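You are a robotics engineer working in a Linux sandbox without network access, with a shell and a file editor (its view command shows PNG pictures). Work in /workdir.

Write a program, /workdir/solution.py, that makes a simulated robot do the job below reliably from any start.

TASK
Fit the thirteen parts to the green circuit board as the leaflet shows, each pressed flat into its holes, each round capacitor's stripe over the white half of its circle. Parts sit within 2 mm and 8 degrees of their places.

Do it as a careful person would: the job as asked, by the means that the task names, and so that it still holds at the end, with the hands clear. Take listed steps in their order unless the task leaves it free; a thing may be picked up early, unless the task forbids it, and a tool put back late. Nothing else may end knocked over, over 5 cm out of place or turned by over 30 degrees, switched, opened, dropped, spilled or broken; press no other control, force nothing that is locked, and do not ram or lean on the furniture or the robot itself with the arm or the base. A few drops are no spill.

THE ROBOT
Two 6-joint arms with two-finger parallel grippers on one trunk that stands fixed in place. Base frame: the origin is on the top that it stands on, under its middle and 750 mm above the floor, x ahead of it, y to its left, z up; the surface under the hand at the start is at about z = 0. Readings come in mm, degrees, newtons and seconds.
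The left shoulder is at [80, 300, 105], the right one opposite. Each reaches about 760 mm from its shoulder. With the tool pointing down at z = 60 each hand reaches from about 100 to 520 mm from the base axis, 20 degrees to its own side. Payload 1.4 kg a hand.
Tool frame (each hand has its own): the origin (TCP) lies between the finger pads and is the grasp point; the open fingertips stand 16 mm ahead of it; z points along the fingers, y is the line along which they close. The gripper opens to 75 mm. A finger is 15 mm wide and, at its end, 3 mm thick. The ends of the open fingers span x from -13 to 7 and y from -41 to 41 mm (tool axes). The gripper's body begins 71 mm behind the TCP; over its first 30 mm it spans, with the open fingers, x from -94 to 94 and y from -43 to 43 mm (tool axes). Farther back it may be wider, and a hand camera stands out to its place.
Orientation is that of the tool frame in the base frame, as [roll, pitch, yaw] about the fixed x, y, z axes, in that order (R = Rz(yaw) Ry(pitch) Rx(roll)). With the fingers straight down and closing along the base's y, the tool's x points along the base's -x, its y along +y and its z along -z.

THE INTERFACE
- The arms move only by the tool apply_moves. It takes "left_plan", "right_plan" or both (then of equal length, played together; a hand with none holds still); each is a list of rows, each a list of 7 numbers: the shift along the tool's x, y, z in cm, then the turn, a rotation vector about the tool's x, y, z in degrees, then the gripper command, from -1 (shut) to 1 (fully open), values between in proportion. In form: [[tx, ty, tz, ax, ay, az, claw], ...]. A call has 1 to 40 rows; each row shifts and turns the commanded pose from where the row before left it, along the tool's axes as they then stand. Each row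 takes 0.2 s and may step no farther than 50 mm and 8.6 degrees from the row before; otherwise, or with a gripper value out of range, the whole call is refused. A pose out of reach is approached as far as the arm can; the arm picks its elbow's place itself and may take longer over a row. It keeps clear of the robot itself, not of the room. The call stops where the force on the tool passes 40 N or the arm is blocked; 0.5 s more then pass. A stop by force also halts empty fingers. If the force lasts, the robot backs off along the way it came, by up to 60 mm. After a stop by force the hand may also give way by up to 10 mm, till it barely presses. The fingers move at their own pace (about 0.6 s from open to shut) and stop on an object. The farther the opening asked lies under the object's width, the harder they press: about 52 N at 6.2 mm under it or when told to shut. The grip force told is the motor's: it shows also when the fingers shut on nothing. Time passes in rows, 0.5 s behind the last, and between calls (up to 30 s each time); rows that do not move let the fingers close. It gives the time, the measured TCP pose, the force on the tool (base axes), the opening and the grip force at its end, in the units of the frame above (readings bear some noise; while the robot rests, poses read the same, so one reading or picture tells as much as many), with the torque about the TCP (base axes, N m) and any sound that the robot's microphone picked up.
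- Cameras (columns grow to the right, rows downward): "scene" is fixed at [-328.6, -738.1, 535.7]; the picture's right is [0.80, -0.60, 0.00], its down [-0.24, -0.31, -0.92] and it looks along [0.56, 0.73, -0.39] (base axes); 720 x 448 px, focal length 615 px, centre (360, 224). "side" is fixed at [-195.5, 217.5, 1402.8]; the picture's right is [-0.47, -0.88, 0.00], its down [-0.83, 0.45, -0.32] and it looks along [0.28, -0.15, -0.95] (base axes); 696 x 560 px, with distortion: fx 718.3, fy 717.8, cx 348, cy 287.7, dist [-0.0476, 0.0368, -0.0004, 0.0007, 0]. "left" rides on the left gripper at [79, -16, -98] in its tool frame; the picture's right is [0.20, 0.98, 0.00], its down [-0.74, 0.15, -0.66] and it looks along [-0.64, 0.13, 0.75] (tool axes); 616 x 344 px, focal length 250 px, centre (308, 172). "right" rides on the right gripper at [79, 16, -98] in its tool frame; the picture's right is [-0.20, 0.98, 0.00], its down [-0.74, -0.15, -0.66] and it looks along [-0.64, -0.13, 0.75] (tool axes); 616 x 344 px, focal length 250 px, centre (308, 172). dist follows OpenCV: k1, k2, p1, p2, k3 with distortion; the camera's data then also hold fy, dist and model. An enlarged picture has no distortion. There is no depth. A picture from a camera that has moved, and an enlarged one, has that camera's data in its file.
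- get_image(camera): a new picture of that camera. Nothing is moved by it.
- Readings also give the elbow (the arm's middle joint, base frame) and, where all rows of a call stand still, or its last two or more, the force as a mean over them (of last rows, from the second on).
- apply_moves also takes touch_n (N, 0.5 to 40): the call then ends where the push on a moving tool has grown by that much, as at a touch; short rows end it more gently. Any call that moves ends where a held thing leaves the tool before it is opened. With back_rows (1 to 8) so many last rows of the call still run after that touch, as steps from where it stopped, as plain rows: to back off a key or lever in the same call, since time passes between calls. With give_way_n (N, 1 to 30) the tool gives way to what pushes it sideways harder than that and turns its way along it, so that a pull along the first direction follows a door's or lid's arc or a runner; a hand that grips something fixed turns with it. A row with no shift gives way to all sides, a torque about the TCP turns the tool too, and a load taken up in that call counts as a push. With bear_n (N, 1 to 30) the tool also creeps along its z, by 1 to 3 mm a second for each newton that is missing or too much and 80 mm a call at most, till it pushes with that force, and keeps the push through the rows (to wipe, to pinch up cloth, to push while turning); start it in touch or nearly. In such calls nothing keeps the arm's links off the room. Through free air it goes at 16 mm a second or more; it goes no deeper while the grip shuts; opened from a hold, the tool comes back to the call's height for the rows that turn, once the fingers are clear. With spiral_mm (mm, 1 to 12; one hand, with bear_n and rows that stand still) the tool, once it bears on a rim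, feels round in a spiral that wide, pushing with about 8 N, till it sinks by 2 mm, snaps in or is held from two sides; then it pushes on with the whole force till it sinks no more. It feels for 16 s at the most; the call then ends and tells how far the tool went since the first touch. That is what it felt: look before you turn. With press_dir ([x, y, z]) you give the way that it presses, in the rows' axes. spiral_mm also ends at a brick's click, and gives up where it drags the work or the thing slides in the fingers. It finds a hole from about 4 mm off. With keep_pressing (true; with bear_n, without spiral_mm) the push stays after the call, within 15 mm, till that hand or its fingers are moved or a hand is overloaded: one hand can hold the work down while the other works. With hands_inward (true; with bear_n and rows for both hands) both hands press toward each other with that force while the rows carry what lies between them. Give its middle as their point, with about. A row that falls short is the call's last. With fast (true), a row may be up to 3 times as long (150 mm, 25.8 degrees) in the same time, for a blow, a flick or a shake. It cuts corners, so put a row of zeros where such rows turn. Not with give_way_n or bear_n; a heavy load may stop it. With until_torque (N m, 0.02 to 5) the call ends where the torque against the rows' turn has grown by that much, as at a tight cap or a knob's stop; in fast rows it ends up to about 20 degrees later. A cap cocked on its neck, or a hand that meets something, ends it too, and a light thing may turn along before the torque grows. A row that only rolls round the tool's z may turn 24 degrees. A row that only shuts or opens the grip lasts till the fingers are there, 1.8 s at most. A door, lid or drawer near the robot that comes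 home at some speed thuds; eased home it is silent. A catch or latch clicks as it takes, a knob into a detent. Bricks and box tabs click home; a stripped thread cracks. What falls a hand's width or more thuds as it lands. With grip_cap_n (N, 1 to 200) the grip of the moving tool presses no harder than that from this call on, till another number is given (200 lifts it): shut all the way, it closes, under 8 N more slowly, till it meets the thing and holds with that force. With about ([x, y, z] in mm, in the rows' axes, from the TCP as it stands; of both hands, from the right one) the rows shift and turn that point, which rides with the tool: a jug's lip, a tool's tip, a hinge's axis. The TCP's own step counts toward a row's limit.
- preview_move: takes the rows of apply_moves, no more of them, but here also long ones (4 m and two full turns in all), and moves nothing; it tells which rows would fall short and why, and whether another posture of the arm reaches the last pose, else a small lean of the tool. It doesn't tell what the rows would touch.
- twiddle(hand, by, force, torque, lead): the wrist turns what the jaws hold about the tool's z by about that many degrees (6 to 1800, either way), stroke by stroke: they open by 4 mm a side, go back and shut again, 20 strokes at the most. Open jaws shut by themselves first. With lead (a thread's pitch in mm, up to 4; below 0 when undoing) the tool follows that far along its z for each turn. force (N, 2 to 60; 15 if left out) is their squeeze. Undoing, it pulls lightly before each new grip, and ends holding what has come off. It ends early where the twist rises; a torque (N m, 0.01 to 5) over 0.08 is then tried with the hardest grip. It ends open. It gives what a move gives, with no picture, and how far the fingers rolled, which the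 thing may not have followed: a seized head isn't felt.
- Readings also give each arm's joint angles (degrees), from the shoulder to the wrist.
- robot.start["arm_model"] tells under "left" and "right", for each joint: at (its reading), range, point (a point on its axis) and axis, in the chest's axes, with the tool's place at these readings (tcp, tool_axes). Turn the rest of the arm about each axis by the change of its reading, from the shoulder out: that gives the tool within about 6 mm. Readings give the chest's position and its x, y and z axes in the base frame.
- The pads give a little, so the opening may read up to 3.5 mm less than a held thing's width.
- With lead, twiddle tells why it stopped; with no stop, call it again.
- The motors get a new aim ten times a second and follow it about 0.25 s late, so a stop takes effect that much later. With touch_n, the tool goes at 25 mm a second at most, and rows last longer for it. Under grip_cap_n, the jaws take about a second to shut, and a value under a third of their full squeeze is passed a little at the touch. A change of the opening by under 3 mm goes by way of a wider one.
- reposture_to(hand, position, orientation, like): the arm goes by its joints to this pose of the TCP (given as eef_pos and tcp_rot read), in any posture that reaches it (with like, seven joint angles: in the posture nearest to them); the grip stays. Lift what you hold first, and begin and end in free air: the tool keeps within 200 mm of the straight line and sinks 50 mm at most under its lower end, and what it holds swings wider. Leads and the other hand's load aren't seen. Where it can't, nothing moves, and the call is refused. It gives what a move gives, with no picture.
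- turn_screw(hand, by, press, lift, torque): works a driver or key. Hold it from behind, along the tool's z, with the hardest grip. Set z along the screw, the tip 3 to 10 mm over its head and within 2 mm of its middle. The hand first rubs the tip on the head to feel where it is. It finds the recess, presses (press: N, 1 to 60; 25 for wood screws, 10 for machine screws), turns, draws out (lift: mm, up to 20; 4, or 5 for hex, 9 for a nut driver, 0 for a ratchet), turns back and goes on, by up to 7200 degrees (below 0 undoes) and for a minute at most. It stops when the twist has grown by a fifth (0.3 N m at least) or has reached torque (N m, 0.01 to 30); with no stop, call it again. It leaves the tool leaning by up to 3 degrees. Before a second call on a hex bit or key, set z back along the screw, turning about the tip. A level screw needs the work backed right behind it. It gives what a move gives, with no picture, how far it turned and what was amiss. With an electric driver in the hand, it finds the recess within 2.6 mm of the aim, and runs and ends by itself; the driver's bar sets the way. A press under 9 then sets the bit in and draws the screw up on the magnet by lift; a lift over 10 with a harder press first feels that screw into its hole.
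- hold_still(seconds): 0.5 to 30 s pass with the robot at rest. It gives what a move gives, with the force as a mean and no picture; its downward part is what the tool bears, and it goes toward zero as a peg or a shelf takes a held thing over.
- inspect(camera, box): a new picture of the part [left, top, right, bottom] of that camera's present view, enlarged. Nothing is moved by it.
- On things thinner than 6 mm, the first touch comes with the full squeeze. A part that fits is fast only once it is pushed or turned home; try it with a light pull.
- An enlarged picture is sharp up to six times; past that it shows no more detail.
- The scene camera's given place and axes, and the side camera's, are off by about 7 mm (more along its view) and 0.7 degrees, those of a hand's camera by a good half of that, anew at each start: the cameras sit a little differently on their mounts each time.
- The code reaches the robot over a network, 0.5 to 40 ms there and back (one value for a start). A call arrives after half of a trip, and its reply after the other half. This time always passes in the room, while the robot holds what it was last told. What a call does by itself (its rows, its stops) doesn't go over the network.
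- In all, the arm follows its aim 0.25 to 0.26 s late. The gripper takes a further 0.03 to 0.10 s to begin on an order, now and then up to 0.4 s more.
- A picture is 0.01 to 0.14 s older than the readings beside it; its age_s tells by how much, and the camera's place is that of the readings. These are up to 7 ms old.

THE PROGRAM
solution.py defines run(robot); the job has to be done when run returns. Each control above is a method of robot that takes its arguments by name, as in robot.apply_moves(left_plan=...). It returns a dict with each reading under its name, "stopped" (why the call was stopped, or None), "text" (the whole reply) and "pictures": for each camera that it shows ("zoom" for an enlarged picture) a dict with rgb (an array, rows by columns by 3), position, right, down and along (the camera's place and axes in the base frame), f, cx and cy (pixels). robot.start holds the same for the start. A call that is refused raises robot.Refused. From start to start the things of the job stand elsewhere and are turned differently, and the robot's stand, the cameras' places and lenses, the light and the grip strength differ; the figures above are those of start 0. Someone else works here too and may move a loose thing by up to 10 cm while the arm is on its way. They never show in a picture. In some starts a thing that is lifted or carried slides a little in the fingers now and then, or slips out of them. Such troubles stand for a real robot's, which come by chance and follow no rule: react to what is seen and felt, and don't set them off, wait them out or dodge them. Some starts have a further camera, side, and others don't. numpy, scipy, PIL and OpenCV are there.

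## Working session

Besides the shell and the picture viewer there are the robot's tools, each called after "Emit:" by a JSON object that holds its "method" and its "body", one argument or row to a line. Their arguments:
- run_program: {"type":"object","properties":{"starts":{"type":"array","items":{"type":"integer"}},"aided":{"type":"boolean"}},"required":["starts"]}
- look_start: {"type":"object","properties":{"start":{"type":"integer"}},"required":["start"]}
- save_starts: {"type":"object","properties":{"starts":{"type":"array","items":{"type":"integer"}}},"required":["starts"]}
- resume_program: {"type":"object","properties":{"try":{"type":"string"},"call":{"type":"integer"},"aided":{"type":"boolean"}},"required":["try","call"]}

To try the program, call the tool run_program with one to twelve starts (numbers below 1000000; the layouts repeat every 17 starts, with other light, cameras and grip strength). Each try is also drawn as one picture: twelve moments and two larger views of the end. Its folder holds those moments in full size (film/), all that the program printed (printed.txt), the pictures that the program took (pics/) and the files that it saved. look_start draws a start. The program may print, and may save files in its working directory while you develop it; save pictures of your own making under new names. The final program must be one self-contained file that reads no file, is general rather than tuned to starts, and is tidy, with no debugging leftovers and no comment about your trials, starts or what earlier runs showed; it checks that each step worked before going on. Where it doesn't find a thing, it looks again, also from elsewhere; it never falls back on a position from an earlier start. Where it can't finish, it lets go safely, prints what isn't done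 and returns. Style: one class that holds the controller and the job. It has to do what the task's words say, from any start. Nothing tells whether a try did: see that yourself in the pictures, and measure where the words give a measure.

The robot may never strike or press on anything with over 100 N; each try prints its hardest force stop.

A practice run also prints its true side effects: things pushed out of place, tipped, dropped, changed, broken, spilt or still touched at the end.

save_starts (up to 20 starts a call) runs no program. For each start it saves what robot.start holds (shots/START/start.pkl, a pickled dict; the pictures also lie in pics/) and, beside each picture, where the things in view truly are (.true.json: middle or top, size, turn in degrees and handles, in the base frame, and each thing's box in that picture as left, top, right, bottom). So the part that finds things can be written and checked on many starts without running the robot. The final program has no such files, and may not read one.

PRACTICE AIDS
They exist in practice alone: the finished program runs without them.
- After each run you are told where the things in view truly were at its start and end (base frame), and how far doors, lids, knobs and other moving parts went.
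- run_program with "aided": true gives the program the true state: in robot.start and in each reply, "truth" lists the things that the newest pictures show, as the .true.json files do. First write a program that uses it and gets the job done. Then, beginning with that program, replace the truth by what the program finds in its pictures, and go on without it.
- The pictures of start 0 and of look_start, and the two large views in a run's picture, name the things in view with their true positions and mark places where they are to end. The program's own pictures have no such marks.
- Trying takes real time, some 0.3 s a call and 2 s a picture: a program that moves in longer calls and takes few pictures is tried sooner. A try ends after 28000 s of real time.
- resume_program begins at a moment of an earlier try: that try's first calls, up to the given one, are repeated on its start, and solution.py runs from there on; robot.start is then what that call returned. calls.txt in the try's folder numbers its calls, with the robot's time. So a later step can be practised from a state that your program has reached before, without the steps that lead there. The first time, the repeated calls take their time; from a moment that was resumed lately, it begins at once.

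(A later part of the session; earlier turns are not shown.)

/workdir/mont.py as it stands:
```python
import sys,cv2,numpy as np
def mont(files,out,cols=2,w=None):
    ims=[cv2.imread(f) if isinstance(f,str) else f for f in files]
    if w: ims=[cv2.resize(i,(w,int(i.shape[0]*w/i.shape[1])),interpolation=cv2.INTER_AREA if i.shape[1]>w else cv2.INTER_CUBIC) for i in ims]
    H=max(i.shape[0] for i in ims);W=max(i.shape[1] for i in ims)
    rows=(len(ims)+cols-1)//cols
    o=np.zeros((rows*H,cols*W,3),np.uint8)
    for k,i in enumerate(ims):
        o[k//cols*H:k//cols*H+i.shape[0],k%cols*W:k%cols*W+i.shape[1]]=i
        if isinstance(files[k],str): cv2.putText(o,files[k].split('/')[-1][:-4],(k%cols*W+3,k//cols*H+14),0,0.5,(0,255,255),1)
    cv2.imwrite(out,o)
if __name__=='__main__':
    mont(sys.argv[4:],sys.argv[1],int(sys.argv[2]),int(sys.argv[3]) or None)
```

```bash
cd /workdir && cat src/m_control.py src/n_calibrate.py src/o_survey.py
```

```text
# ---------------------------------------------------------------- the controller and the job

REST = np.array([-35.0, -32.0, 112.0, 72.0, 90.0, 0.0])
SHOULDER = np.array([0.0, 1, 0, 0, 0, 0])
PUSHES = (5.0, 14.0, 23.0)
DETOUR = 14.0


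class Trouble(Exception):
    """A step did not go as meant."""


class NoWay(Trouble):
    """An arm found no free way, and has not moved."""


class Missing(Trouble):
    """A part does not lie as it was thought to."""


class BoardFitter:
    """The controller of both arms, and the job."""

    def __init__(self, robot):
        self.robot = robot
        self.reply = robot.start
        self.rng = np.random.default_rng(0)
        self.aim = {hand: self.reading(hand) for hand in HANDS}
        self.width = {hand: OPEN for hand in HANDS}
        self.arm = {hand: arm_model(hand, USUAL_ERRORS) for hand in HANDS}
        self.white = {hand: np.ones(3) for hand in HANDS}
        self.held = {hand: None for hand in HANDS}
        self.kinds = {name: build_kind(name) for name in KINDS}
        self.print_model = board_model()
        self.board = None
        self.sightings = []
        self.parts = []
        self.stances = {}
        self.snaps = 0
        self.failures = []
        self.floors = []
        self.fixed = stand_blocks()
        self.unexplored = [block(np.eye(4), (130, 900), 2000, (0, 45)), block(np.eye(4), (385, 900), 2000, (0, 75)),
                           block(shift(380, 0, 0) @ turn(0, 18, 0), (0, 300), 2000, (0, 290))]

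    # ------------------------------------------------------------ readings

    def reading(self, hand):
        R = Rotation.from_euler("xyz", self.reply[hand + "_tcp_rot"], degrees=True).as_matrix()
        return pose(R, self.reply[hand + "_eef_pos"])

    def opening(self, hand):
        return float(self.reply[hand + "_gripper_width"])

    def joints(self, hand):
        return inverse(hand, self.reading(hand))[0]

    def aimed_joints(self, hand):
        return inverse(hand, self.aim[hand])[0]

    def joint_errors(self, hand, q, trail=0.0):
        return (error_causes(hand, q, trail) * self.arm[hand].joints).sum(-2)

    def true_joints(self, hand):
        q = self.joints(hand)
        return q + self.joint_errors(hand, q, q - self.aimed_joints(hand))

    def motor_joints(self, hand, q, trail=0.0):
        """The readings at which the joints truly stand at q."""
        return q - self.joint_errors(hand, q - self.arm[hand].joints[0], trail)

    def tool_at(self, hand, q):
        return self.arm[hand].foot @ forward(hand, q)

    def tool(self, hand):
        """The tool's true pose."""
        return self.tool_at(hand, self.true_joints(hand))

    def solve(self, hand, T):
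        """True joint angles for tool poses, and the room that their readings have within the joints' ranges."""
        q, room = inverse(hand, inv(self.arm[hand].foot) @ T)
        motor = q - self.arm[hand].joints[0]
        return q, np.minimum(room + 3, np.minimum(motor - JOINT_LOW, JOINT_HIGH - motor).min(-1))

    # ------------------------------------------------------------ pictures

    def look(self, hand, target=None, span=None):
        """A view from a hand's camera; with a target, enlarged to show so many mm around it from top to bottom."""
        if target is None:
            picture = self.robot.get_image(camera=hand)["pictures"][hand]
        else:
            whole = self.lens(hand, self.tool(hand))
            pixel, depth = project(whole, np.asarray(target, float))
            size = np.array(whole.rgb.shape[1::-1])
            half = size / 2 * np.clip(span * whole.f / depth / size[1], 1 / 6, 1)
            middle = np.clip(pixel + 0.5, half, size - half)
            picture = self.robot.inspect(camera=hand, box=np.r_[middle - half, middle + half].round(2).tolist())["pictures"]["zoom"]
        axes = rot(rotvec(np.stack([picture[name] for name in ("right", "down", "along")], 1)))
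        q = inverse(hand, pose(axes @ camera_mount(hand)[:3, :3].T, self.reply[hand + "_eef_pos"]))[0]
        view = Record(rgb=picture["rgb"], f=picture["f"], centre=np.array([picture["cx"], picture["cy"]]) - 0.5, tones=None,
                      hand=hand, q=q, trail=q - self.aimed_joints(hand), white=self.white[hand], doubt=1e-3)
        view.tool = self.tool_at(hand, q + self.joint_errors(hand, q, view.trail))
        view.camera = view.tool @ self.arm[hand].mount
        view.screens = [(view.tool, finger_screen(round(self.opening(hand))))]
        if distance(self.tool(OTHER[hand]), view.camera) < 350:
            view.screens.append((self.tool(OTHER[hand]), finger_screen(round(self.opening(OTHER[hand])))))
        return view

    def lens(self, hand, T):
        """The frame of a hand camera's whole picture at a tool pose."""
        picture = self.robot.start["pictures"][hand]
        return Record(rgb=picture["rgb"], f=picture["f"], centre=np.array([picture["cx"], picture["cy"]]) - 0.5,
                      camera=T @ self.arm[hand].mount)

    def shown(self, hand, T, points, border=12):
        """Which points a hand's camera shows, clear of its own fingers, from each of many tool poses."""
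        view = self.lens(hand, np.eye(4))
        local = carry(inv(T), points)
        pixels, depth = project(view, local)
        shown = in_picture(view, pixels, border) & (depth > 50)
        shown[shown] = ~hidden(finger_screen(round(self.width[hand])), local[shown], view.camera[:3, 3], 3.0)
        return shown

    def viewpoints(self, hand, points, near, far, steep, count=3000, margin=18.0):
        """Free postures from which a hand's camera shows most of some points, and the camera's places there."""
        target = np.mean(points, axis=0)
        rise = self.rng.uniform(np.sin(np.radians(steep[0])), np.sin(np.radians(steep[1])), count)
        around = axis_rot(2, self.rng.uniform(0, 360, count))
        out = around[:, :, 0] * np.sqrt(1 - rise ** 2)[:, None] + UP * rise[:, None]
        facing = np.stack([around[:, :, 1], np.cross(-out, around[:, :, 1]), -out], -1) @ axis_rot(2, self.rng.uniform(0, 360, count))
        askance = rot(self.rng.uniform(-1, 1, (count, 3)) * (20, 25, 0))
        eyes = target + out * self.rng.uniform(near, far, (count, 1))
        T = pose(facing @ askance, eyes) @ inv(self.arm[hand].mount)
        q, room = self.solve(hand, T)
        k = np.flatnonzero(room > 6)
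        k = k[self.shown(hand, T[k], points).mean(1) > 0.8]
        k = k[self.clearance(hand, q[k]) > margin]
        return q[k], eyes[k]

    # ------------------------------------------------------------ room

    def tool_balls(self, hand):
        balls = [finger_balls(self.width[hand]), hand_balls(hand)]
        part = self.held[hand]
        if part:
            balls.append(place_balls(part.grip, part.kind.balls))
        return np.concatenate(balls)

    def body(self, hand, q=None):
        return arm_balls(hand, self.arm[hand].foot, self.true_joints(hand) if q is None else q, self.tool_balls(hand))

    def blocks(self, without=None):
        return self.fixed + self.floors + self.unexplored + [p.block for p in self.parts if p.block and p is not without]

    @staticmethod
    def room_around(balls, blocks, other):
        """How far an arm's balls stay from blocks, from the arm itself and from other balls."""
        itself = ball_gaps(balls[..., :3, :], balls[..., LINKS:, :]) + 10
        return np.minimum(np.minimum(gaps(balls[..., 3:, :], blocks), itself), ball_gaps(balls, other))

    def clearance(self, hand, q):
        return self.room_around(self.body(hand, q), self.blocks(), self.body(OTHER[hand]))

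    def route(self, hand, start, goal, margin=14.0):
        """Corners of a free path between true joint angles, or None."""
        first, last = np.minimum(self.clearance(hand, np.array([start, goal])) - 1.5, margin)

        def free(way):
            path = np.r_[[start], joint_path(hand, [start, *way], 0.4)]
            T = forward(hand, path)
            near = [distance(T, T[k]) + 2 * angle_between(T, T[k]) for k in (0, -1)]
            return (self.clearance(hand, path) >= np.minimum(np.minimum(first + 0.12 * near[0], last + 0.12 * near[1]), margin)).all()

        if free([goal]):
            return [goal]
        ends = forward(hand, np.array([start, goal]))
        for spread in (0.3, 0.6, 1.0, 1.6):
            lifts = self.rng.normal(size=(50, 1, 3)) * 40 + self.rng.normal(size=(50, 2, 3)) * 20 + (-20, 0, 70)
            pairs, room = inverse(hand, pose(None, spread * lifts) @ ends @ shift(0, 0, -30 * spread))
            pairs = pairs[room.min(1) > -60].clip(JOINT_LOW + 6, JOINT_HIGH - 6)
            middles = (start + goal) / 2 + spread * (self.rng.normal(size=(50, 1, 6)) * (12, 15, 15, 25, 20, 25) + (0, -12, 0, -10, 0, 0))
            middles = middles.clip(JOINT_LOW + 6, JOINT_HIGH - 6)
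            ways = [*pairs, *middles, *(np.array([a, m[0], b]) for (a, b), m in zip(pairs, middles))]
            for way in sorted(ways, key=lambda way: np.abs(np.diff([start, *way, goal], axis=0)).max(1).sum()):
                if self.clearance(hand, way).min() > min(first, last) and free([*way, goal]):
                    return [*way, goal]
        return None

    # ------------------------------------------------------------ moves

    def follow(self, hand, commands):
        """Lead the joints' commands through these values, with the hand's wanted opening or its grip."""
        aims = forward(hand, joint_path(hand, [self.aimed_joints(hand), *commands]))
        claw = -1.0 if self.held[hand] else float(np.clip(2 * self.width[hand] / OPEN - 1, -1, 1))
        for first in range(0, len(aims), 40):
            poses = np.concatenate([[self.aim[hand]], aims[first:first + 40]])
            steps = untwist(inv(poses[:-1]) @ poses[1:]) / [10, 10, 10, 1, 1, 1]
            self.reply = self.robot.apply_moves(**{hand + "_plan": [row + [claw] for row in steps.tolist()]})
            self.aim[hand] = poses[-1]
            self.snaps += "snap" in str(self.reply.get("heard"))
            if self.reply["stopped"]:
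                reason = self.reply["stopped"]
                self.resume(hand)
                raise Trouble(f"the {hand} arm was stopped ({reason})")

    def resume(self, hand):
        """A stop leaves the commanded pose unknown: set it anew, to where the tool is."""
        self.aim[hand] = self.reading(hand)
        try:
            self.reply = self.robot.reposture_to(hand=hand, position=list(self.reply[hand + "_eef_pos"]),
                                                 orientation=list(self.reply[hand + "_tcp_rot"]))
        except self.robot.Refused:
            pass

    def set_fingers(self, hand, width):
        self.width[hand] = min(width, OPEN)
        self.follow(hand, [self.aimed_joints(hand)] * 2)

    def travel(self, hand, goal):
        """Go through free air to true joint angles."""
        start = self.true_joints(hand)
        way = self.route(hand, start, goal)
        if way is None:
            raise NoWay(f"no free way for the {hand} arm")
        way = np.array([start, *way])
        leads = np.clip(np.diff(way, axis=0), -1, 1) * friction_lag(hand, way[1:])
        path = joint_path(hand, [self.aimed_joints(hand), *(self.motor_joints(hand, way[1:], -leads) + leads)])
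        before = path[-2] if len(path) > 1 else self.aimed_joints(hand)
        self.follow(hand, np.r_[path[:-1], before + (path[-1] - before) * np.array([[0.7], [0.93], [1.0]])])

    def tour(self, hand, postures):
        """Go to each of some postures that has a free way, the nearest first, and yield there."""
        todo = list(postures)
        if todo:
            self.rest(OTHER[hand])
        while todo:
            try:
                self.travel(hand, todo.pop(np.argmin(np.abs(todo - self.true_joints(hand)).max(1))))
            except NoWay:
                continue
            yield

    def is_out(self, hand):
        return np.abs(self.true_joints(hand) - REST).max() > 6

    def rest(self, hand):
        if self.is_out(hand):
            self.travel(hand, REST)

    def straight(self, hand, T, stride):
        """Commands that take the tool straight to a true pose, each joint's leading by its friction."""
        start = self.tool(hand)
        count = int(max(distance(start, T), 2 * angle_between(start, T)) / stride) + 2
        q, room = self.solve(hand, blend(start, T, np.sin(np.pi / 2 * np.linspace(0, 1, count + 1)[1:] ** 1.2)))
        if room.min() < -2:
            raise Trouble(f"the {hand} arm can't reach that far")
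        lead = np.clip((q[-1] - self.true_joints(hand)) / 0.3, -1, 1) * friction_lag(hand, q[-1])
        return self.motor_joints(hand, np.r_[q, q[-1:]], -lead) + lead

    def glide(self, hand, T, stride=10.0, bias=0.0):
        self.follow(hand, self.straight(hand, T, stride) + bias)

    def hover_for(self, hand, T, back):
        """A pose, back from T by a vector and a little askew, from which every joint has some way to go to T."""
        hovers = shift(back) @ T @ twist(self.rng.uniform(-1, 1, (200, 6)) * (1.0, 1.0, 1.0, 3.0, 3.0, 3.0))
        q, room = self.solve(hand, hovers)
        way = np.abs(q - self.solve(hand, T)[0]) / (0.7, 1.5, 1.5, 1.5, 1.5, 1.5)
        return hovers[np.argmax(np.minimum(way, 1.2).min(1) + 0.1 * np.minimum(way, 1).sum(1) + np.minimum(room - 3, 0))]

    def joint_miss(self, hand, T):
        return np.clip(self.solve(hand, T)[0] - self.true_joints(hand), -1.2, 1.2)

    def dock(self, hand, hover, T, tolerance, bias=0.0):
        """Come from a hover to a pose, anew until the fingertips lie within a tolerance along the tool's axes."""
        for attempt in range(5):
            if attempt:
                bias = np.clip(bias + 0.7 * self.joint_miss(hand, T), -1.5, 1.5)
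                self.glide(hand, hover)
            self.glide(hand, T, 6.0, bias)
            miss = carry(inv(T) @ self.tool(hand), [[0, 0, TIP]])[0] - (0, 0, TIP)
            if (np.abs(miss) < np.multiply(tolerance, 1 + 0.3 * attempt)).all():
                return
            if np.linalg.norm(miss) > 7 - attempt:
                break
        self.failures.append((hand, T))
        self.glide(hand, hover)
        raise Trouble(f"the {hand} fingers did not get to their place")

    # ------------------------------------------------------------ finding the board, and the arms' errors by it

    def withdraw(self):
        """Bring both hands back from where they start."""
        for hand in HANDS:
            back = inverse(hand, pose(TOOL_DOWN, [250, self.reading(hand)[1, 3], 140]))[0]
            self.follow(hand, [back])
            self.rest(hand)

    def sight_board(self, hand, guess, reach):
        """Look at the board and keep what that tells; False if it doesn't show."""
        view = self.look(hand, guess[:3, 3], 150 + reach)
        fit = locate_board(self.print_model, view, guess, reach)
        if fit and fit.support > 0.45 and fit.length > 250:
            self.sightings.append(sighting(view, fit))
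            self.board = fit.pose if self.board is None else self.board
            return True
        return False

    def learn_errors(self):
        self.board, errors = fit_errors(self.sightings, self.board, {hand: self.arm[hand].errors for hand in HANDS})
        self.arm = {hand: arm_model(hand, errors[hand]) for hand in HANDS}

    def find_board(self):
        for y in (150, 400, -150, 0, 280, -350, 550):
            hand = "left" if y > 0 else "right"
            q, eyes = self.viewpoints(hand, corners(60, 150, 0.0) + (270, y, 0), 260, 360, (55, 90), 6000)
            if len(q):
                self.rest(OTHER[hand])
                self.travel(hand, q[np.argmax(eyes[:, 2])])
                if any(self.sight_board(hand, guess, 45) for guess in board_candidates(self.look(hand))):
                    return self.learn_errors()
        raise Trouble("the board was not found")

    def calibrate(self, hand, count=20):
        """Look at the board from many different postures."""
        self.rest(OTHER[hand])
        points = carry(self.board, [(u, v, 0) for _, u, v in STEPS])
        q = self.viewpoints(hand, points, 150, 520, (28, 90), 16000, 24.0)[0]
        spaced, apart, todo = q / (15, 20, 25, 30, 30, 45), np.full(len(q), 1e9), []
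        for _ in range(min(count, len(q))):
            k = np.argmax(apart)
            apart = np.minimum(apart, np.linalg.norm(spaced - spaced[k], axis=1))
            todo.append(q[k])
        for _ in self.tour(hand, todo):
            seen = sum(s.hand == hand for s in self.sightings)
            if self.sight_board(hand, self.board, 50 if seen < 3 else 18) and (seen < 4 or seen % 4 == 0):
                self.learn_errors()
        self.learn_errors()
        if sum(s.hand == hand for s in self.sightings) < 5:
            raise Trouble(f"the {hand} camera saw too little of the board")

    # ------------------------------------------------------------ finding the parts

    def scan(self, spots, count):
        """Whole pictures from above that between them show each of some spots from several places."""
        for hand in HANDS:
            self.rest(hand)
        hands, postures, eyes, worth = [], [], [], []
        for hand in (hand for hand in HANDS if not self.held[hand]):
            self.width[hand] = OPEN
            q, places = (np.concatenate(a) for a in zip(*(self.viewpoints(hand, [spot], 230, 380, (60, 90), 300)
                                                          for spot in self.rng.choice(spots, 40))))
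            rays = spots - places[:, None]
            steep = ramp(-unit(rays)[..., 2], 0.6, 0.9) * ramp(np.linalg.norm(rays, axis=-1), 600, 350)
            hands += [hand] * len(q)
            postures += list(q)
            eyes += list(places)
            worth += list(steep * self.shown(hand, self.tool_at(hand, q), spots, 6))
        need, fresh, chosen, views = np.ones(len(spots)), np.ones(len(eyes)), [], []
        for _ in range(min(count, len(eyes))):
            k = np.argmax(fresh * (worth @ need))
            need *= 1 - 0.6 * worth[k]
            fresh *= ramp(np.linalg.norm(eyes - eyes[k], axis=1), 10, 130)
            chosen.append(k)
        for hand in HANDS:
            views += [self.look(hand) for _ in self.tour(hand, [postures[k] for k in chosen if hands[k] == hand])]
        return views

    def bench_spots(self):
        x, y = np.meshgrid(np.arange(0, 521, 40), self.board[1, 3] + np.arange(-480, 481, 40))
        return np.c_[x.ravel(), y.ravel(), np.zeros(x.size)]

    def two_views(self, spot, span, hands=HANDS):
        """Close views of a spot from two sides, by the hand that gets there best."""
        for near, far in ((140, 230), (200, 340), (280, 480)):
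            for hand in sorted(hands, key=lambda hand: (abs(spot[1] - SIDE[hand] * BASE_Y) - 120 * self.is_out(hand))):
                if self.held[hand]:
                    continue
                self.rest(OTHER[hand])
                self.width[hand] = OPEN
                q, eyes = self.viewpoints(hand, corners(16, 16, 10) + spot, near, far, (42, 85), 5000)
                outlooks, views = unit(eyes - spot), []
                cost = -4 * self.unblocked(spot, eyes) - 1.5 * outlooks[:, 2]
                for _ in range(4 if len(q) > 10 else 0):
                    k = np.argmin(cost + np.abs(q - self.true_joints(hand)).max(1) / 80)
                    apart = np.degrees(np.arccos(np.clip(outlooks @ outlooks[k], -1, 1)))
                    try:
                        self.travel(hand, q[k])
                    except NoWay:
                        cost += 3 * ramp(apart, 25, 10)
                        continue
                    views.append(self.look(hand, spot, span))
                    views[-1].doubt = 0.8
                    if len(views) == 2:
                        return views
                    cost += 5 * ramp(apart, 45, 0)
        return []

    def unblocked(self, spot, eyes):
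        """The share of the sight lines to a spot's surroundings that no obstacle crosses, for each eye."""
        ends = corners(9, 9, 0.0)[::2] + spot
        lines = ends[:, None] + unit(eyes[:, None] - ends)[:, :, None] * np.array([8, 16, 25, 36, 50, 75, 110.0])[:, None]
        blocks = [b for b in self.blocks() if gaps(np.r_[spot, 0.0][None], [b]) > 1]
        return (gaps(np.concatenate([lines, 0 * lines[..., :1]], -1), blocks, 5.0) > 0).mean(1)

    def floor_at(self, spot):
        """The height of what lies under a spot."""
        tops = [b.pose[2, 3] + b.half[2] for b in self.floors if (np.abs(carry(inv(b.pose), [spot])[0, :2]) < b.half[:2]).all()]
        return max(tops, default=0.0)

    def examine(self, spot, kinds, doubt=6.0):
        """Look closely at a spot; the best fit of one of some kinds of part there, or None."""
        floor = self.floor_at(spot)
        centre = np.r_[spot[:2], floor + 10]
        half = max(kind.model.radius for kind in kinds) + 2.5 * doubt
        views = self.two_views(centre, 2 * half)
        if not views:
            return None
        maps = [cue_maps(self.screen(view), centre, half) for view in views]
        trials = [(*rough_poses(kind, maps, centre, floor, self.rng, doubt, 4000), kind) for kind in kinds]
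        fits = []
        for poses, _, kind in sorted(trials, key=lambda trial: -trial[1][0])[:3]:
            fit = find_pose(kind, views, maps, poses)
            if convincing(fit):
                fit.kind = kind
                fits.append(fit)
        return best_fit(fits)

    def lacking(self):
        """The kinds of which not all parts are found."""
        found = [part.kind.name for part in self.parts]
        return [kind for name, kind in self.kinds.items() if found.count(name) < [step[0] for step in STEPS].count(name)]

    def take_in(self, fit):
        part = Record(kind=fit.kind, slot=None, grip=None, fitted=False, sure=True, handovers=0)
        self.lay(part, fit.pose)
        self.parts.append(part)
        return part
```

```bash
cd /workdir && cat src/p_plan.py src/q_handle.py
```

```text
    # ------------------------------------------------------------ choosing grasps

    def pose_cost(self, hand, part, T, widths):
        """How awkward tool poses are for a hand that comes down to them with these openings."""
        q, room = self.solve(hand, T)
        cost = 2 * shortfall(np.minimum(room, self.solve(hand, shift(0, 0, 35) @ T)[1]), 3, 14) + 5 * (1 + T[:, 2, 2])
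        for failed in (P for by, P in self.failures if by == hand):
            cost += 4 * ramp(distance(T, failed), 25, 3) * ramp(angle_between(T, failed), 40, 5)
        k = np.flatnonzero(np.isfinite(cost))
        if len(k):
            spot = T[k, :3, 3].mean(0)
            blocks = [b for b in self.blocks(part) if gaps(np.r_[spot, 0.0][None], [b], 150.0) < 150]
            cost[k] += 0.5 * shortfall(skin_gaps(T[k], widths[k], blocks), 0.3, 1.2)
            k = np.flatnonzero(np.isfinite(cost))
            cost[k] += 3 * shortfall(skin_gaps(shift(0, 0, 4) @ T[k], widths[k], blocks), 0.8, 4.5)
            k = np.flatnonzero(np.isfinite(cost))
        if len(k):
            balls = arm_balls(hand, self.arm[hand].foot, q[k], hand_balls(hand))
            cost[k] += 2 * shortfall(self.room_around(balls, self.blocks(part), self.body(OTHER[hand], REST)), 4, 20)
        return cost

    def pick_grasps(self, hand, part, P):
        """The grasps by which a hand can take a part that lies at P, their costs and their openings."""
        G = grasps(part.kind, P, 45)
        G = G[(carry(P @ G, [[TIP_MIDDLE, 0, TIP]])[:, 0, 2] > 0) & (self.solve(hand, P @ G)[1] > 3)]
        cost = hold_cost(part.kind, G)
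        G, cost = G[np.isfinite(cost)], cost[np.isfinite(cost)]
        widths = grasp_width(part.kind, G)
        wide, narrow = (self.pose_cost(hand, part, P @ G, widths + extra) + extra_cost for extra, extra_cost in ((14, 0), (7, 1)))
        return Record(poses=G, cost=cost + np.minimum(wide, narrow), openings=widths + np.where(wide <= narrow, 14, 7))

    def slot_costs(self, hand, part, G):
        """For each way round that a part may sit in its place, how awkward grasps are there."""
        costs = []
        for way in part.kind.symmetries:
            T = self.board @ part.slot @ way @ G
            lean = 4 * shortfall(-T[:, 2, 2], np.cos(np.radians(36)), np.cos(np.radians(12)))
            costs.append(lean + self.pose_cost(hand, part, T, grasp_width(part.kind, G) + 5))
        return np.array(costs)

    def slot_grasps(self, hand, part):
        """A choice of the grasps with which a hand can fit a part, and their costs."""
        G = grasps(part.kind, np.eye(4), 31)
        G = G[(np.abs(G[:, 2, 1]) < 0.01) & (carry(G, [[TIP_MIDDLE, 0, TIP]])[:, 0, 2] > 3)]
        cost = 1.5 * hold_cost(part.kind, G)
        G, cost = G[np.isfinite(cost)], cost[np.isfinite(cost)]
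        cost += self.slot_costs(hand, part, G).min(0)
        k = np.argsort(cost)[:min(400, np.isfinite(cost).sum())]
        return G[k], cost[k]

    def pair_cost(self, giver, kind, given, taken):
        """How tight it is for the other hand to take a part by these grasps while the giver holds it by one."""
        D, cost = inv(given) @ taken, np.zeros(len(taken))
        own, widths = grasp_width(kind, given), grasp_width(kind, taken)
        for width in np.unique(widths):
            k, least = np.flatnonzero(widths == width), np.full(len(taken), np.inf)
            for open_own, open_other, back in ((0, 0, 0), (0, 12, 0), (12, 0, 0), (0, 12, 14), (12, 0, 14)):
                if len(k):
                    fingers, bodies = hand_gaps(giver, own + open_own, OTHER[giver], width + open_other, D[k] @ shift(0, 0, -back))
                    least[k] = np.minimum(least[k], np.minimum(fingers, bodies / 4))
                    k = k[least[k] > 0.8]
            cost[widths == width] = 5 * shortfall(least[widths == width], 0.8, 4.0)
        return cost

    def meeting(self, giver, D):
        """The giver's joint angles at which the other hand best reaches the pose D in the giver's tool frame, or None."""
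        taker, blocks = OTHER[giver], self.fixed + self.unexplored + [block(np.eye(4), 2000, 2000, (0, 40))]

        def stance(hand, q):
            return arm_balls(hand, self.arm[hand].foot, q, np.r_[finger_balls(40), hand_balls(hand)])

        if giver not in self.stances:
            T = pose(Rotation.random(60000, random_state=0).as_matrix(), self.rng.uniform((170, -190, 80), (330, 190, 260), (60000, 3)))
            q, room = self.solve(giver, T)
            T, q = T[room > 8], q[room > 8]
            free = self.room_around(stance(giver, q), blocks, self.body(taker, REST)) > 22
            self.stances[giver] = T[free], q[free]
        T, q = self.stances[giver]
        other, room = self.solve(taker, T @ D)
        T, q, other, room = T[room > 8], q[room > 8], other[room > 8], room[room > 8]
        if not len(T):
            return None
        room = np.minimum(room, self.solve(taker, T @ D @ shift(0, 0, -50))[1])
        one, two = stance(giver, q), stance(taker, other)
        apart = np.minimum(self.room_around(two, blocks, one[:, :LINKS]), ball_gaps(one, two[:, :LINKS]))
        over_board = (np.abs(carry(inv(self.board), T[:, :3, 3])[:, :2]) < np.add(BOARD_HALF, 25)).all(1)
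        cost = shortfall(room, 6, 22) + shortfall(apart, 18, 40) + T[:, 2, 3] / 150 + 0.3 * over_board
        return q[np.argmin(cost)] if np.isfinite(cost.min()) else None

    def plan_handover(self, giver, part, given, given_cost):
        """The best pair of one of the giver's grasps and a grasp with which the other hand can fit the part, or None."""
        taken, taken_cost = self.slot_grasps(OTHER[giver], part)
        if not (len(taken) and len(given)):
            return None
        costs, unpaired = taken_cost + given_cost[:, None], np.ones(len(given), bool)
        for _ in range(len(given) + 25):
            a, b = np.unravel_index(np.argmin(costs + 0.3 * unpaired[:, None]), costs.shape)
            if not np.isfinite(costs[a, b]):
                break
            if unpaired[a]:
                costs[a] += self.pair_cost(giver, part.kind, given[a], taken)
                unpaired[a] = False
                continue
            joints = self.meeting(giver, inv(given[a]) @ taken[b])
            if joints is not None:
                return Record(cost=costs[a, b] + 2, given=a, taken=taken[b], joints=joints)
            costs[np.ix_(angle_between(given, given[a]) < 5, angle_between(taken, taken[b]) < 5)] = np.inf
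        return None

    def plan_pick(self, part, P):
        """The best way to take a part that lies at P: to fit it at once, to hand it over, or only to move it."""
        options = {hand: self.pick_grasps(hand, part, P) for hand in HANDS}
        options = {hand: option for hand, option in options.items() if np.isfinite(option.cost).any()}
        plans = []

        def offer(hand, k, cost):
            plans.append(Record(cost=cost, hand=hand, grasp=options[hand].poses[k], opening=options[hand].openings[k]))

        for hand, option in options.items():
            k = np.argsort(option.cost)[:1500]
            direct = option.cost[k] + self.slot_costs(hand, part, option.poses[k]).min(0)
            offer(hand, k[np.argmin(direct)], direct.min())
            offer(hand, k[0], option.cost[k[0]] + DETOUR)
        for hand, option in options.items():
            if min(plan.cost for plan in plans) > option.cost.min() + 3:
                k = varied(option.poses, option.cost, 70)
                handover = self.plan_handover(hand, part, option.poses[k], option.cost[k])
                if handover:
                    offer(hand, k[handover.given], handover.cost)
        return min(plans, key=lambda plan: plan.cost, default=None)

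    # ------------------------------------------------------------ watching a part

    def view_of(self, hand, part, P, margin=12.0):
        model = part.kind.model
        return self.look(hand, carry(P, [model.middle])[0], 2 * (model.radius + margin))

    def screen(self, view, without=None):
        """Tell a view of the parts that may hide things in it."""
        others = [p for p in self.parts if p is not without and p.block and distance(p.pose, view.camera) < 260]
        view.screens = view.screens + [(p.pose, p.kind.model.body) for p in others]
        return view

    def regard(self, hand, part, P, covariance, search):
        """A part's pose as a hand's camera shows it, some mm at most from where it should be."""
        fit = follow_part(part.kind, self.screen(self.view_of(hand, part, P, 8 + search), part), P, covariance, search)
        if not convincing(fit):
            raise Missing(f"the {part.kind.name} is not where it was")
        return fit.pose

    def regard_held(self, hand, part, depth=0.2, view=None):
        """Find how a part lies in the fingers. Its distance from the camera is known to a depth already."""
        view = view or self.view_of(hand, part, self.tool(hand) @ part.grip)
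        P = view.tool @ squared(part.kind, part.grip)
        ray = unit(carry(P, [part.kind.model.middle])[0] - view.camera[:3, 3])
        for loose in (1.0, 3.5):
            covariance = doubts(view.tool, np.full(3, 2.0 * loose), (1.5, 5 * loose, 1.5))
            covariance[:3, :3] += (depth ** 2 - 4) * loose ** 2 * np.outer(ray, ray)
            covariance[3:, 3:] += 100 * part.kind.round * np.outer(P[:3, 2], P[:3, 2])
            fit = follow_part(part.kind, view, P, covariance, 3 * loose)
            if convincing(fit):
                part.grip = inv(view.tool) @ fit.pose
                return fit
        raise Trouble(f"the {part.kind.name} doesn't show in the {hand} hand")

    def regard_board(self, view, board):
        """The board's pose as a close view shows it."""
        fit = refine(self.print_model, board, [view], WIDE + FINE, belief(board, doubts(board, (2.5, 2.5, 2.5), (0.3, 0.3, 0.4))))
        if not fit or fit.support < 0.45:
            raise Trouble("the board's print doesn't show")
        return fit.pose

    def regard_both(self, hand, part, board):
        """See the held part and the board at once: the board's pose, the part's pose and the camera's place."""
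        view = self.look(hand, carry(self.tool(hand) @ part.grip, [[0, 0, 4]])[0], 95)
        P = self.regard_held(hand, part, view=view).pose
        view.screens.append((P, part.kind.model.body))
        return self.regard_board(self.screen(view), board), P, view.camera[:3, 3]

    # ------------------------------------------------------------ taking and letting go

    def lay(self, part, P):
        part.pose, part.block = P, None if P is None else part_block(part.kind, P)

    def holder(self, part):
        return next((hand for hand in HANDS if self.held[hand] is part), None)

    def holds(self, hand):
        part = self.held[hand]
        return abs(self.opening(hand) + 1.2 - grasp_width(part.kind, inv(part.grip))) < 3.6

    def grasp(self, hand, part, P):
        """Shut the fingers on a part that is at P."""
        part.grip, self.held[hand] = squared(part.kind, inv(self.tool(hand)) @ P), part
        self.follow(hand, [self.aimed_joints(hand)] * 2)
        if not self.holds(hand):
            self.held[hand] = None
            self.set_fingers(hand, self.width[hand])
            raise Missing(f"the {hand} fingers missed the {part.kind.name}")
        self.width[hand] = self.opening(hand)

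    def let_go(self, hand, extra):
        """Stop pushing, and open the fingers by so much more than the held part's width."""
        self.follow(hand, [self.joints(hand)])
        part, self.held[hand] = self.held[hand], None
        self.set_fingers(hand, float(grasp_width(part.kind, inv(part.grip))) + extra)

    def rise(self, hand, height):
        """Go straight up, or as much that way as the arm can."""
        T = self.tool(hand)
        inward = unit(((BASE_X, SIDE[hand] * BASE_Y, 0) - T[:3, 3]) * (1, 1, 0))
        goals = pose(None, [share * height * (UP + slant * inward) for slant in (0, 0.3, -0.3, 0.8) for share in (1, 0.7)]) @ T
        self.glide(hand, goals[np.argmax(np.minimum(self.solve(hand, goals)[1], 0))], 9.0)

    def pick(self, part):
        plan = self.plan_pick(part, part.pose)
        if plan is None:
            raise Missing(f"no hand can take the {part.kind.name}")
        hand, kind = plan.hand, part.kind
        self.rest(OTHER[hand])
        self.width[hand] = plan.opening
        T = part.pose @ plan.grasp
        across = unit(UP - T[:3, 1] * T[2, 1])
        back = across * (12 + carry(part.pose, kind.body)[:, 2].max() - carry(T, [[0, 0, TIP]])[0, 2])
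        self.travel(hand, self.solve(hand, self.hover_for(hand, T, back))[0])
        covariance = doubts(np.eye(4), (3, 3, 1), (2, 2, 4))
        covariance[3:, 3:] += 100 * kind.round * np.outer(part.pose[:3, 2], part.pose[:3, 2])
        P = self.regard(hand, part, part.pose, covariance, 8)
        T = P @ unrolled(kind, P, part.pose) @ plan.grasp
        self.lay(part, P)
        hover = self.hover_for(hand, T, back)
        self.glide(hand, hover)
        self.dock(hand, hover, T, (2.0, 1.3, 1.2))
        self.grasp(hand, part, P)
        part.block = None
        self.rise(hand, 30)
        self.regard_held(hand, part, 1.2)

    def hand_over(self, giver, part, plan):
        taker, kind = OTHER[giver], part.kind
        self.rest(taker)
        grip = part.grip
        self.travel(giver, plan.joints)
        P = self.regard_held(giver, part).pose
        if distance(grip, part.grip) > 1.5 or angle_between(grip, part.grip) > 12:
            return
        self.width[taker] = float(grasp_width(kind, plan.taken)) + 12
        self.travel(taker, self.solve(taker, P @ plan.taken @ shift(0, 0, -48))[0])
        covariance = doubts(np.eye(4), (2.5, 2.5, 2.5), (1.5, 1.5, 1.5))
        seen = self.regard(taker, part, P, covariance, 9)
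        T = seen @ unrolled(kind, seen, P) @ plan.taken
        self.glide(taker, T @ shift(0, 0, -22))
        seen = self.regard(taker, part, P, covariance, 9)
        T = seen @ unrolled(kind, seen, P) @ plan.taken
        hover = self.hover_for(taker, T, -16 * T[:3, 2])
        self.glide(taker, hover)
        self.dock(taker, hover, T, (1.2, 1.2, 1.2))
        self.grasp(taker, part, seen)
        self.follow(giver, [self.joints(giver)])
        self.held[giver] = None
        self.set_fingers(giver, self.width[giver] + 13)
        self.glide(taker, self.tool(taker) @ shift(0, 0, -45), 8.0)
        self.regard_held(taker, part, 1.2)
        part.handovers += 1
        self.rest(giver)

    def put_down(self, hand, part):
        """Lay a held part on a free spot of the bench, as it lay before, where both hands can get at it."""
        kind, count = part.kind, 1500
        spots = self.rng.uniform((110, -170, 0), (360, 170, 0), (count, 3))
        room = gaps(np.c_[spots + 20 * UP, np.zeros(count)][:, None], [b for b in self.blocks() if b.pose[2, 3] > -50], 75.0)
        R = axis_rot(2, self.rng.uniform(0, 360, count)) @ part.pose[:3, :3]
        P = pose(R, spots - R @ kind.centre)
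        P[:, 2, 3] -= carry(P, np.r_[kind.body, kind.tips])[:, :, 2].min(1)
        T = shift(0, 0, 1.5) @ P @ inv(part.grip)
        reach = np.min([self.solve(h, T)[1] for h in HANDS], axis=0)
        cost = 4 * shortfall(room - kind.model.radius, 8, 50) + ramp(reach, 25, -20) + np.abs(spots[:, 1]) / 150
        cost += self.pose_cost(hand, part, shift(0, 0, 2) @ T, np.full(count, self.width[hand] + 12))
        best = varied(P, cost, 12)
        if not len(best):
            raise Trouble(f"no free spot for the {kind.name}")
        k = min(best, key=lambda k: cost[k] + self.pick_grasps(OTHER[hand], part, P[k]).cost.min(initial=20))
        self.rest(OTHER[hand])
        self.travel(hand, self.solve(hand, shift(0, 0, 35) @ T[k])[0])
        self.glide(hand, shift(0, 0, -3) @ T[k], 6.0)
        self.let_go(hand, 12)
        self.lay(part, P[k])
        part.sure, part.handovers = False, 0
        self.rise(hand, 45)

    # ------------------------------------------------------------ fitting a held part

    def line_up(self, hand, part, seat, bias):
        """Poise the pins so that the shoulder alone can lower them into their holes.

        Joints stick and slip on small moves, so the hand comes in anew until it lands well. Gives the shoulder's way to go.
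        """
        kind = part.kind
        q = self.solve(hand, seat @ shift(0, 0, PIN_LENGTH) @ inv(part.grip))[0]

        def tips(q):
            return carry(inv(seat) @ self.tool_at(hand, q) @ part.grip, kind.tips)

        sink = (tips(q) - tips(q + SHOULDER))[:, 2].mean()
        poised = self.tool_at(hand, q - SHOULDER * 4.5 / sink)
        hover = self.hover_for(hand, poised, 9 * UP)
        for attempt in range(12):
            self.glide(hand, hover)
            self.glide(hand, poised, 5.0, bias)
            way = tips(self.true_joints(hand))[:, 2].min() / sink
            landing = tips(self.true_joints(hand) + SHOULDER * way)
            if np.linalg.norm((landing - kind.tips)[:, :2], axis=1).max() < 0.45 + 0.06 * attempt:
                break
            bias[:] = np.clip(bias + max(0.7 - 0.1 * attempt, 0.35) * self.joint_miss(hand, poised), -1.5, 1.5)
        return way + 2.0 / sink

    def pushing(self, hand, T, point, force):
        """Joint commands that push down with a force at a point of the tool frame, once the tool is at T."""
        q = self.solve(hand, T)[0]
        lead = push_leads(hand, q, point, -force * UP)
        return self.motor_joints(hand, q, -lead) + lead

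    def press(self, hand, part, seat, force):
        goal = self.pushing(hand, seat @ inv(part.grip), part.grip[:3, 3], force)
        self.follow(hand, np.linspace(self.aimed_joints(hand), goal, 5)[[1, 2, 3, 4, 4]])

    def insert(self, hand, part):
        kind = part.kind
        slot = part.slot @ kind.symmetries[np.argmin(self.slot_costs(hand, part, inv(part.grip)[None]))]
        self.rest(OTHER[hand])
        self.travel(hand, self.solve(hand, self.board @ slot @ shift(0, 0, 45) @ inv(part.grip))[0])
        board = self.regard_both(hand, part, self.board)[0]
        bias = np.zeros(6)
        for attempt in range(14):
            self.glide(hand, board @ slot @ shift(0, 0, 16) @ inv(part.grip), 7.0)
            board = self.regard_both(hand, part, board)[0]
            doubt = self.rng.normal(size=6) * (0.4, 0.4, 0, 0, 0, 12 if kind.round else 0) * (attempt > 3)
            seat = board @ slot @ twist(doubt)
            way = self.line_up(hand, part, seat, bias)
            start, snaps = self.aimed_joints(hand), self.snaps
            way += (self.joints(hand) - start + friction_lag(hand, start)) @ SHOULDER
            self.follow(hand, start + SHOULDER * np.linspace(0, way, 5)[1:, None])
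            for force in PUSHES:
                self.press(hand, part, board @ slot, force)
                seen, P, eye = self.regard_both(hand, part, board)
                state = seating(kind, seen @ slot, P, eye)
                snapped = self.snaps > snaps
                if (snapped and force > PUSHES[0]) or (state.home and force == PUSHES[-1]):
                    return self.release(hand, part, slot)
                if not (state.entered or snapped) or (force > PUSHES[0] and not state.deep):
                    break
            part.grip = inv(self.tool(hand)) @ shift(state.to_surface) @ self.tool(hand) @ part.grip
            self.follow(hand, [self.joints(hand)])
        self.rise(hand, 35)
        raise Trouble(f"the {kind.name} did not go into its holes")

    def release(self, hand, part, slot):
        """Let go of a part that sits in its holes, and see from above that it stays there."""
        T, width = self.tool(hand), self.width[hand] + 6
        spare = skin_gaps(T[None], width, [p.block for p in self.parts if p.block])[0]
        self.let_go(hand, 5 + np.clip(2 * (spare - 2), 0, 6))
        self.lay(part, self.board @ slot)
        part.seat, part.fitted = slot, True
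        self.rise(hand, 12 + carry(part.pose, part.kind.body)[:, 2].max() - carry(T, [[0, 0, TIP]])[0, 2])
```

```bash
cd /workdir && cat src/r_job.py x_dev.py dev.py build.py
```

```text
    # ------------------------------------------------------------ the job

    def advance(self, part):
        """Take a part one step on toward its place."""
        hand = self.holder(part)
        if hand is None:
            return self.pick(part) if part.sure else self.find_again(part)
        grasp = inv(part.grip)[None]
        direct = self.slot_costs(hand, part, grasp).min() + hold_cost(part.kind, grasp)[0].clip(0, 5)
        handover = self.plan_handover(hand, part, grasp, np.zeros(1)) if direct > 4 and part.handovers < 2 else None
        if handover and handover.cost + 2 * part.handovers < direct:
            self.hand_over(hand, part, handover)
        elif np.isfinite(direct):
            self.insert(hand, part)
        else:
            self.put_down(hand, part)

    def find_again(self, part):
        self.parts.remove(part)
        fit = self.examine(carry(part.pose, [part.kind.centre])[0], [part.kind], 8.0)
        if fit:
            self.take_in(fit)

    def recover(self):
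        """After a step went wrong: see what the hands still hold, and get them clear."""
        for hand in HANDS:
            part = self.held[hand]
            if part and not self.holds(hand):
                self.held[hand] = None
                if not self.holder(part):
                    self.lay(part, self.tool(hand) @ part.grip)
                    part.sure = False
                self.set_fingers(hand, self.width[hand] + 10)
        for hand in HANDS:
            if self.is_out(hand) and self.tool(hand)[2, 3] < 75:
                self.rise(hand, 40)

    def fit_step(self, name, slot):
        """Fit one part of a kind to a place; False if that fails again and again."""
        for _ in range(30):
            loose = [part for part in self.parts if part.kind.name == name and not part.fitted]
            part = min(loose, key=lambda part: (not self.holder(part), distance(part.pose, self.board)), default=None)
            try:
                if part is None:
                    self.survey()
                    continue
                part.slot = slot
                self.advance(part)
                if part.fitted:
                    return True
            except Trouble as trouble:
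                self.report(trouble)
                if part and isinstance(trouble, Missing):
                    part.sure = False
                self.recover()
        return False

    def report(self, trouble):
        print(f"{self.reply['time_s']:.0f} s: {trouble}")

    def prepare(self):
        for hand in HANDS:
            self.resume(hand)
        self.withdraw()
        self.find_board()
        for hand in HANDS:
            self.calibrate(hand)
            self.white[hand] = grey_tint(self.look(hand).rgb)

    def work(self):
        self.prepare()
        self.survey()
        for name, u, v in STEPS:
            self.fit_step(name, shift(u, v, 0))
        for hand in HANDS:
            self.rest(hand)


def run(robot):
    BoardFitter(robot).work()
import pickle, traceback, os, json, copy
np.set_printoptions(precision=2,suppress=True,linewidth=220)
TN={'black mains inlet':'inlet','yellow film capacitor':'film capacitor','blue varistor':'varistor','mains choke':'choke','large black capacitor':'large capacitor','yellow transformer':'transformer','green terminal block':'terminal','copper rod coil':'coil','small green capacitor':'small capacitor','silver heat sink':'silver heat sink','black heat sink':'black heat sink'}
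OPT=json.load(open('/workdir/opt.json')) if os.path.exists('/workdir/opt.json') else {}
LOG=open('log.txt','w');os.makedirs('v',exist_ok=True)
def say(*a): print(*a,file=LOG,flush=True)
class Skip(Exception):pass
class Counter:
    def __init__(s,robot,n=0): s._r=robot;s.n=n;s.start=robot.start;s.Refused=robot.Refused
    def __getattr__(s,name):
        f=getattr(s._r,name)
        def g(**k):
            s.n+=1;r=f(**k)
            if r.get('stopped'):say('  !! call',s.n,name,'stopped:',r['stopped'],'|',r['text'][:260].replace('\n',' ; '))
            for key in r:
                if 'sound' in key or 'heard' in key:
                    if r[key]:say('  !! call',s.n,key,r[key])
            return r
        return g
def slim(v):
    d={k:x for k,x in vars(v).items() if k not in('tones','rgb','screens')};d['jpg']=cv2.imencode('.jpg',v.rgb[:,:,::-1],[1,96])[1];d['screens']=list(v.screens);return d
_seating=seating
def seating(kind,seat,P,eye):
    r=_seating(kind,seat,P,eye);t=-(r.off[:2]@r.ray[:2])/(r.ray[:2]@r.ray[:2]);c=r.off+t*r.ray
    say('     seat: off',r.off,'turn',r.turn,'ray',r.ray,'axis at h %.1f stray %.1f t %.1f'%(c[2],np.hypot(*c[:2]),t),'HOME' if r.home else 'entered' if r.entered else 'out');return r
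_follow_part=follow_part
def follow_part(kind,view,P,cov,search):
    f=_follow_part(kind,view,P,cov,search);d=slim(view);d.update(kind=kind.name,guess=P,cov=cov,search=search,fit=f and f.pose);pickle.dump(d,open('v/%04d.pkl'%view.n,'wb'))
    if f:
        m=[kind.model.middle];ch=np.r_[(carry(f.pose,m)-carry(P,m))[0]@view.tool[:3,:3],rotvec(f.pose@inv(P))@view.tool[:3,:3]]
        say('     #%d fit'%view.n,ch,'sup %.2f col %.2f len %.0f swell %.1f'%(f.support,f.colour,f.length,f.swell))
    else:say('     #%d no fit'%view.n)
    return f
class Dev(BoardFitter):
    troubles=0;t0=0
    def look(s,*a,**k):
        v=super().look(*a,**k);v.n=s.robot.n;return v
    def report(s,t): s.troubles+=1;say('  TROUBLE',type(t).__name__,t,'@',[f.name for f in traceback.extract_tb(t.__traceback__)][2:])
    def stamp(s,*a): say('[%d %.0fs cpu %.0f]'%(s.robot.n,s.reply['time_s'],time.process_time()),*a)
    def save(s):
        d={k:v for k,v in vars(s).items() if k not in('robot','kinds','print_model','stances','parts','held','reply')}
        d['parts']=[{**vars(p),'kind':p.kind.name} for p in s.parts];d['held']={h:next((i for i,p in enumerate(s.parts) if p is s.held[h]),None) for h in HANDS}
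        d['reply']={k:v for k,v in s.reply.items() if k!='pictures'};d['n']=s.robot.n;d['start_pictures']=s.robot.start['pictures'] if 'left' in s.robot.start.get('pictures',{}) else None
        pickle.dump(d,open('v/ck%04d.pkl'%s.robot.n,'wb'))
    def fit_step(s,name,slot):
        s.stamp('=========',name);s.troubles=0;s.t0=s.reply['time_s']
        if s.reply['time_s']>OPT.get('limit',1e9):raise SystemExit('time')
        try:r=super().fit_step(name,slot)
        except Skip:
            r=False
            for h in HANDS:
                if s.held[h]:s.put_down(h,s.held[h])
        s.stamp('done' if r else 'FAILED',name);return r
    def advance(s,part):
        if s.troubles>=OPT.get('troubles',99) or s.reply['time_s']-s.t0>OPT.get('step_limit',1e9):raise Skip()
        s.save();return super().advance(part)
    def plan_pick(s,part,P):
        r=super().plan_pick(part,P)
        if r:say('   plan',r.hand,'cost %.1f'%r.cost,'at',carry(P,[part.kind.centre])[0].round(),'up',P[2,:3],'tip',carry(r.grasp,[[TIP_MIDDLE,0,TIP]])[0].round(1),'lean %.0f open %.0f'%(np.degrees(np.arccos(-(P@r.grasp)[2,2])),r.opening))
        return r
    def pick(s,part): s.stamp('pick');return super().pick(part)
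    def hand_over(s,h,part,plan): s.stamp('hand_over',h,'cost %.1f'%plan.cost,'taken tip',carry(plan.taken,[[TIP_MIDDLE,0,TIP]])[0].round(1),'z',plan.taken[:3,2]);return super().hand_over(h,part,plan)
    def insert(s,h,part): s.stamp('insert',h,'tip',carry(inv(part.grip),[[TIP_MIDDLE,0,TIP]])[0].round(1),'z',part.grip[2,:3]);return super().insert(h,part)
    def put_down(s,h,part): s.stamp('put_down',h);return super().put_down(h,part)
    def dock(s,h,hover,T,*a):
        n=s.robot.n;s.docking=T
        try:super().dock(h,hover,T,*a)
        finally:s.docking=None
    docking=None
    def glide(s,h,T,*a):
        super().glide(h,T,*a)
        if s.docking is T:say('       land',untwist(inv(T)@s.tool(h)),'room %.0f'%s.clearance(h,s.true_joints(h)),'F',s.reply[h+'_wrist_force'])
    def grasp(s,h,part,P):
        try:super().grasp(h,part,P)
        finally:say('     grasp opening %.1f of %.1f force %.0f'%(s.opening(h),grasp_width(part.kind,inv(part.grip)),s.reply[h+'_gripper_force']))
    def line_up(s,h,part,seat,bias):
        n=s.robot.n;r=super().line_up(h,part,seat,bias);say('    line_up',(s.robot.n-n)//2,'bias',bias);return r
    def press(s,h,part,seat,force):
        super().press(h,part,seat,force);say('    press',force,'kin',untwist(inv(seat)@s.tool(h)@part.grip),'F',s.reply[h+'_wrist_force'])
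    def regard_board(s,view,board):
        r=super().regard_board(view,board);d=untwist(inv(board)@r)
        if np.abs(d).max()>.6:say('     board moved',d)
        return r
    def two_views(s,*a,**k):
        s.last=super().two_views(*a,**k);return s.last
    def examine(s,spot,kinds,*a):
        f=super().examine(spot,kinds,*a);vs=s.last;del s.last
        if vs:pickle.dump(dict(views=[slim(v) for v in vs],spot=spot,floor=s.floor_at(spot),kinds=[k.name for k in kinds],fit=f and (f.kind.name,f.pose,f.slides)),open('v/ex%04d.pkl'%s.robot.n,'wb'))
        s.stamp('examine',np.round(spot),*((f.kind.name,carry(f.pose,[f.kind.model.middle])[0].round(),'up',f.pose[2,:3],'sup %.2f col %.2f score %.0f lead %.1f'%(f.support,f.colour,f.score,f.lead)) if f else ('nothing',len(vs))));return f
    if OPT.get('truth'):
        def survey(s):
            if s.parts:raise Skip()
            vs=s.scan(s.bench_spots(),16);pickle.dump([slim(v) for v in vs],open('scan.pkl','wb'));s.save();s.stamp('scanned')
            s.unexplored=[block(shift(388,0,0)@turn(0,18,0),(0,300),(s.board[1,3]-200,s.board[1,3]+260),(0,290)),block(np.eye(4),(400,600),(s.board[1,3]+280,2000),(0,70))]
            s.floors=[block(s.board,123,64,(-22,0)),block(s.board,(-330,-155),(-90,102),(-22,-8)),block(s.board,(155,330),(-90,102),(-22,-8))]
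            ts=[t for t in s.robot.start['truth'] if t['name'] in TN]
            for t in sorted(ts,key=lambda t:t['centre'][1]):
                f=s.examine(np.array(t['centre'],float),[s.kinds[TN[t['name']]]])
                if f:s.take_in(f)
def run(robot):
    if OPT.get('resume'):
        d=pickle.load(open(OPT['resume'],'rb'));R=Counter(robot,d.pop('n'));R.start={**d['reply'],'pictures':d.pop('start_pictures')};c=Dev(R);vars(c).update(d)
        c.parts=[Record(**{**p,'kind':c.kinds[p['kind']]}) for p in d['parts']];c.held={h:None if i is None else c.parts[i] for h,i in d['held'].items()}
        say('resumed',d['reply']['time_s'],robot.start.get('time_s'))
        for name,u,v in STEPS:
            if not any(p.fitted and distance(p.slot,shift(u,v,0))<1 for p in c.parts):c.fit_step(name,shift(u,v,0))
        return
    c=Dev(Counter(robot))
    try:c.work()
    except BaseException:say(traceback.format_exc())
    import resource;c.stamp('end','rss',resource.getrusage(resource.RUSAGE_SELF).ru_maxrss//1000)
import glob,pickle,sys,os
_s=''.join(open(_f).read() for _f in sorted(glob.glob('/workdir/src/[a-z]_*.py')));open('/workdir/tmp/all.py','w').write(_s);exec(compile(_s,'/workdir/tmp/all.py','exec'))
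np.set_printoptions(precision=2,suppress=True,linewidth=200)
from mont import mont
LONG=dict(trafo='transformer',small='small capacitor',large='large capacitor',silver='silver heat sink',black='black heat sink',film='film capacitor')
def mkview(p,C,doubt=1.5): return Record(rgb=p['rgb'],f=p['f'],centre=np.array([p['cx'],p['cy']])-.5,camera=C,doubt=doubt,screens=[],tones=None)
def overlay(model,T,view,slide=(0,0),S=340,pad=1.08,draw=True):
    ctr=carry(T,[model.middle])[0]+view.camera[:3,:2]@np.array(slide,float);C=view.camera;al=unit(ctr-C[:3,3]);r=unit(np.cross(al,UP+[.01,0,0]));R=np.stack([r,np.cross(al,r),al],1)
    f=S/2/(model.radius*pad)*np.linalg.norm(ctr-C[:3,3]);v=Record(camera=pose(R,C[:3,3]),f=f,centre=np.array([S/2-.5]*2))
    g=np.stack(np.meshgrid(np.arange(S),np.arange(S)),-1);rays=np.dstack([(g-v.centre)/f,np.ones((S,S))])@R.T
    im=sample(view.rgb,project(view,C[:3,3]+rays*100)[0]);im=(255*(im[:,:,::-1]/255.)**.7).astype(np.uint8).copy()
    if draw:
        p,a,w=seen_edges(model,carry(inv(T),[C[:3,3]])[0]);p=carry(T,p)+C[:3,:2]@np.array(slide,float);ok=unscreened(view,p)
        for u,ww in zip(project(v,p[ok])[0],w[ok]): cv2.circle(im,tuple(np.round(u*16).astype(int).tolist()),11,(0,0,255) if ww>.45 else (255,0,255),-1,cv2.LINE_AA,4)
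    return im

def fake(k=0,board_y=None):
    class R: start=pickle.load(open(f'/workdir/shots/{k}/start.pkl','rb'))
    c=BoardFitter(R);c.reply=dict(c.reply)
    for h in HANDS:put(c,h,REST)
    if board_y is not None:c.board=pose(rot([0,0,-90]),[275,board_y,22])
    return c
def put(c,h,q):
    T=forward(h,c.motor_joints(h,q));c.reply[h+'_eef_pos']=T[:3,3];c.reply[h+'_tcp_rot']=Rotation.from_matrix(T[:3,:3]).as_euler('xyz',degrees=True);c.aim[h]=T
import glob,sys
s=''.join(open(f).read() for f in sorted(glob.glob('/workdir/src/[a-z]_*.py')))
for f in sys.argv[1:]: s+='\n\n'+open(f).read()
open('/workdir/solution.py','w').write(s);compile(s,'solution.py','exec');print(s.count('\n'),'lines')
```

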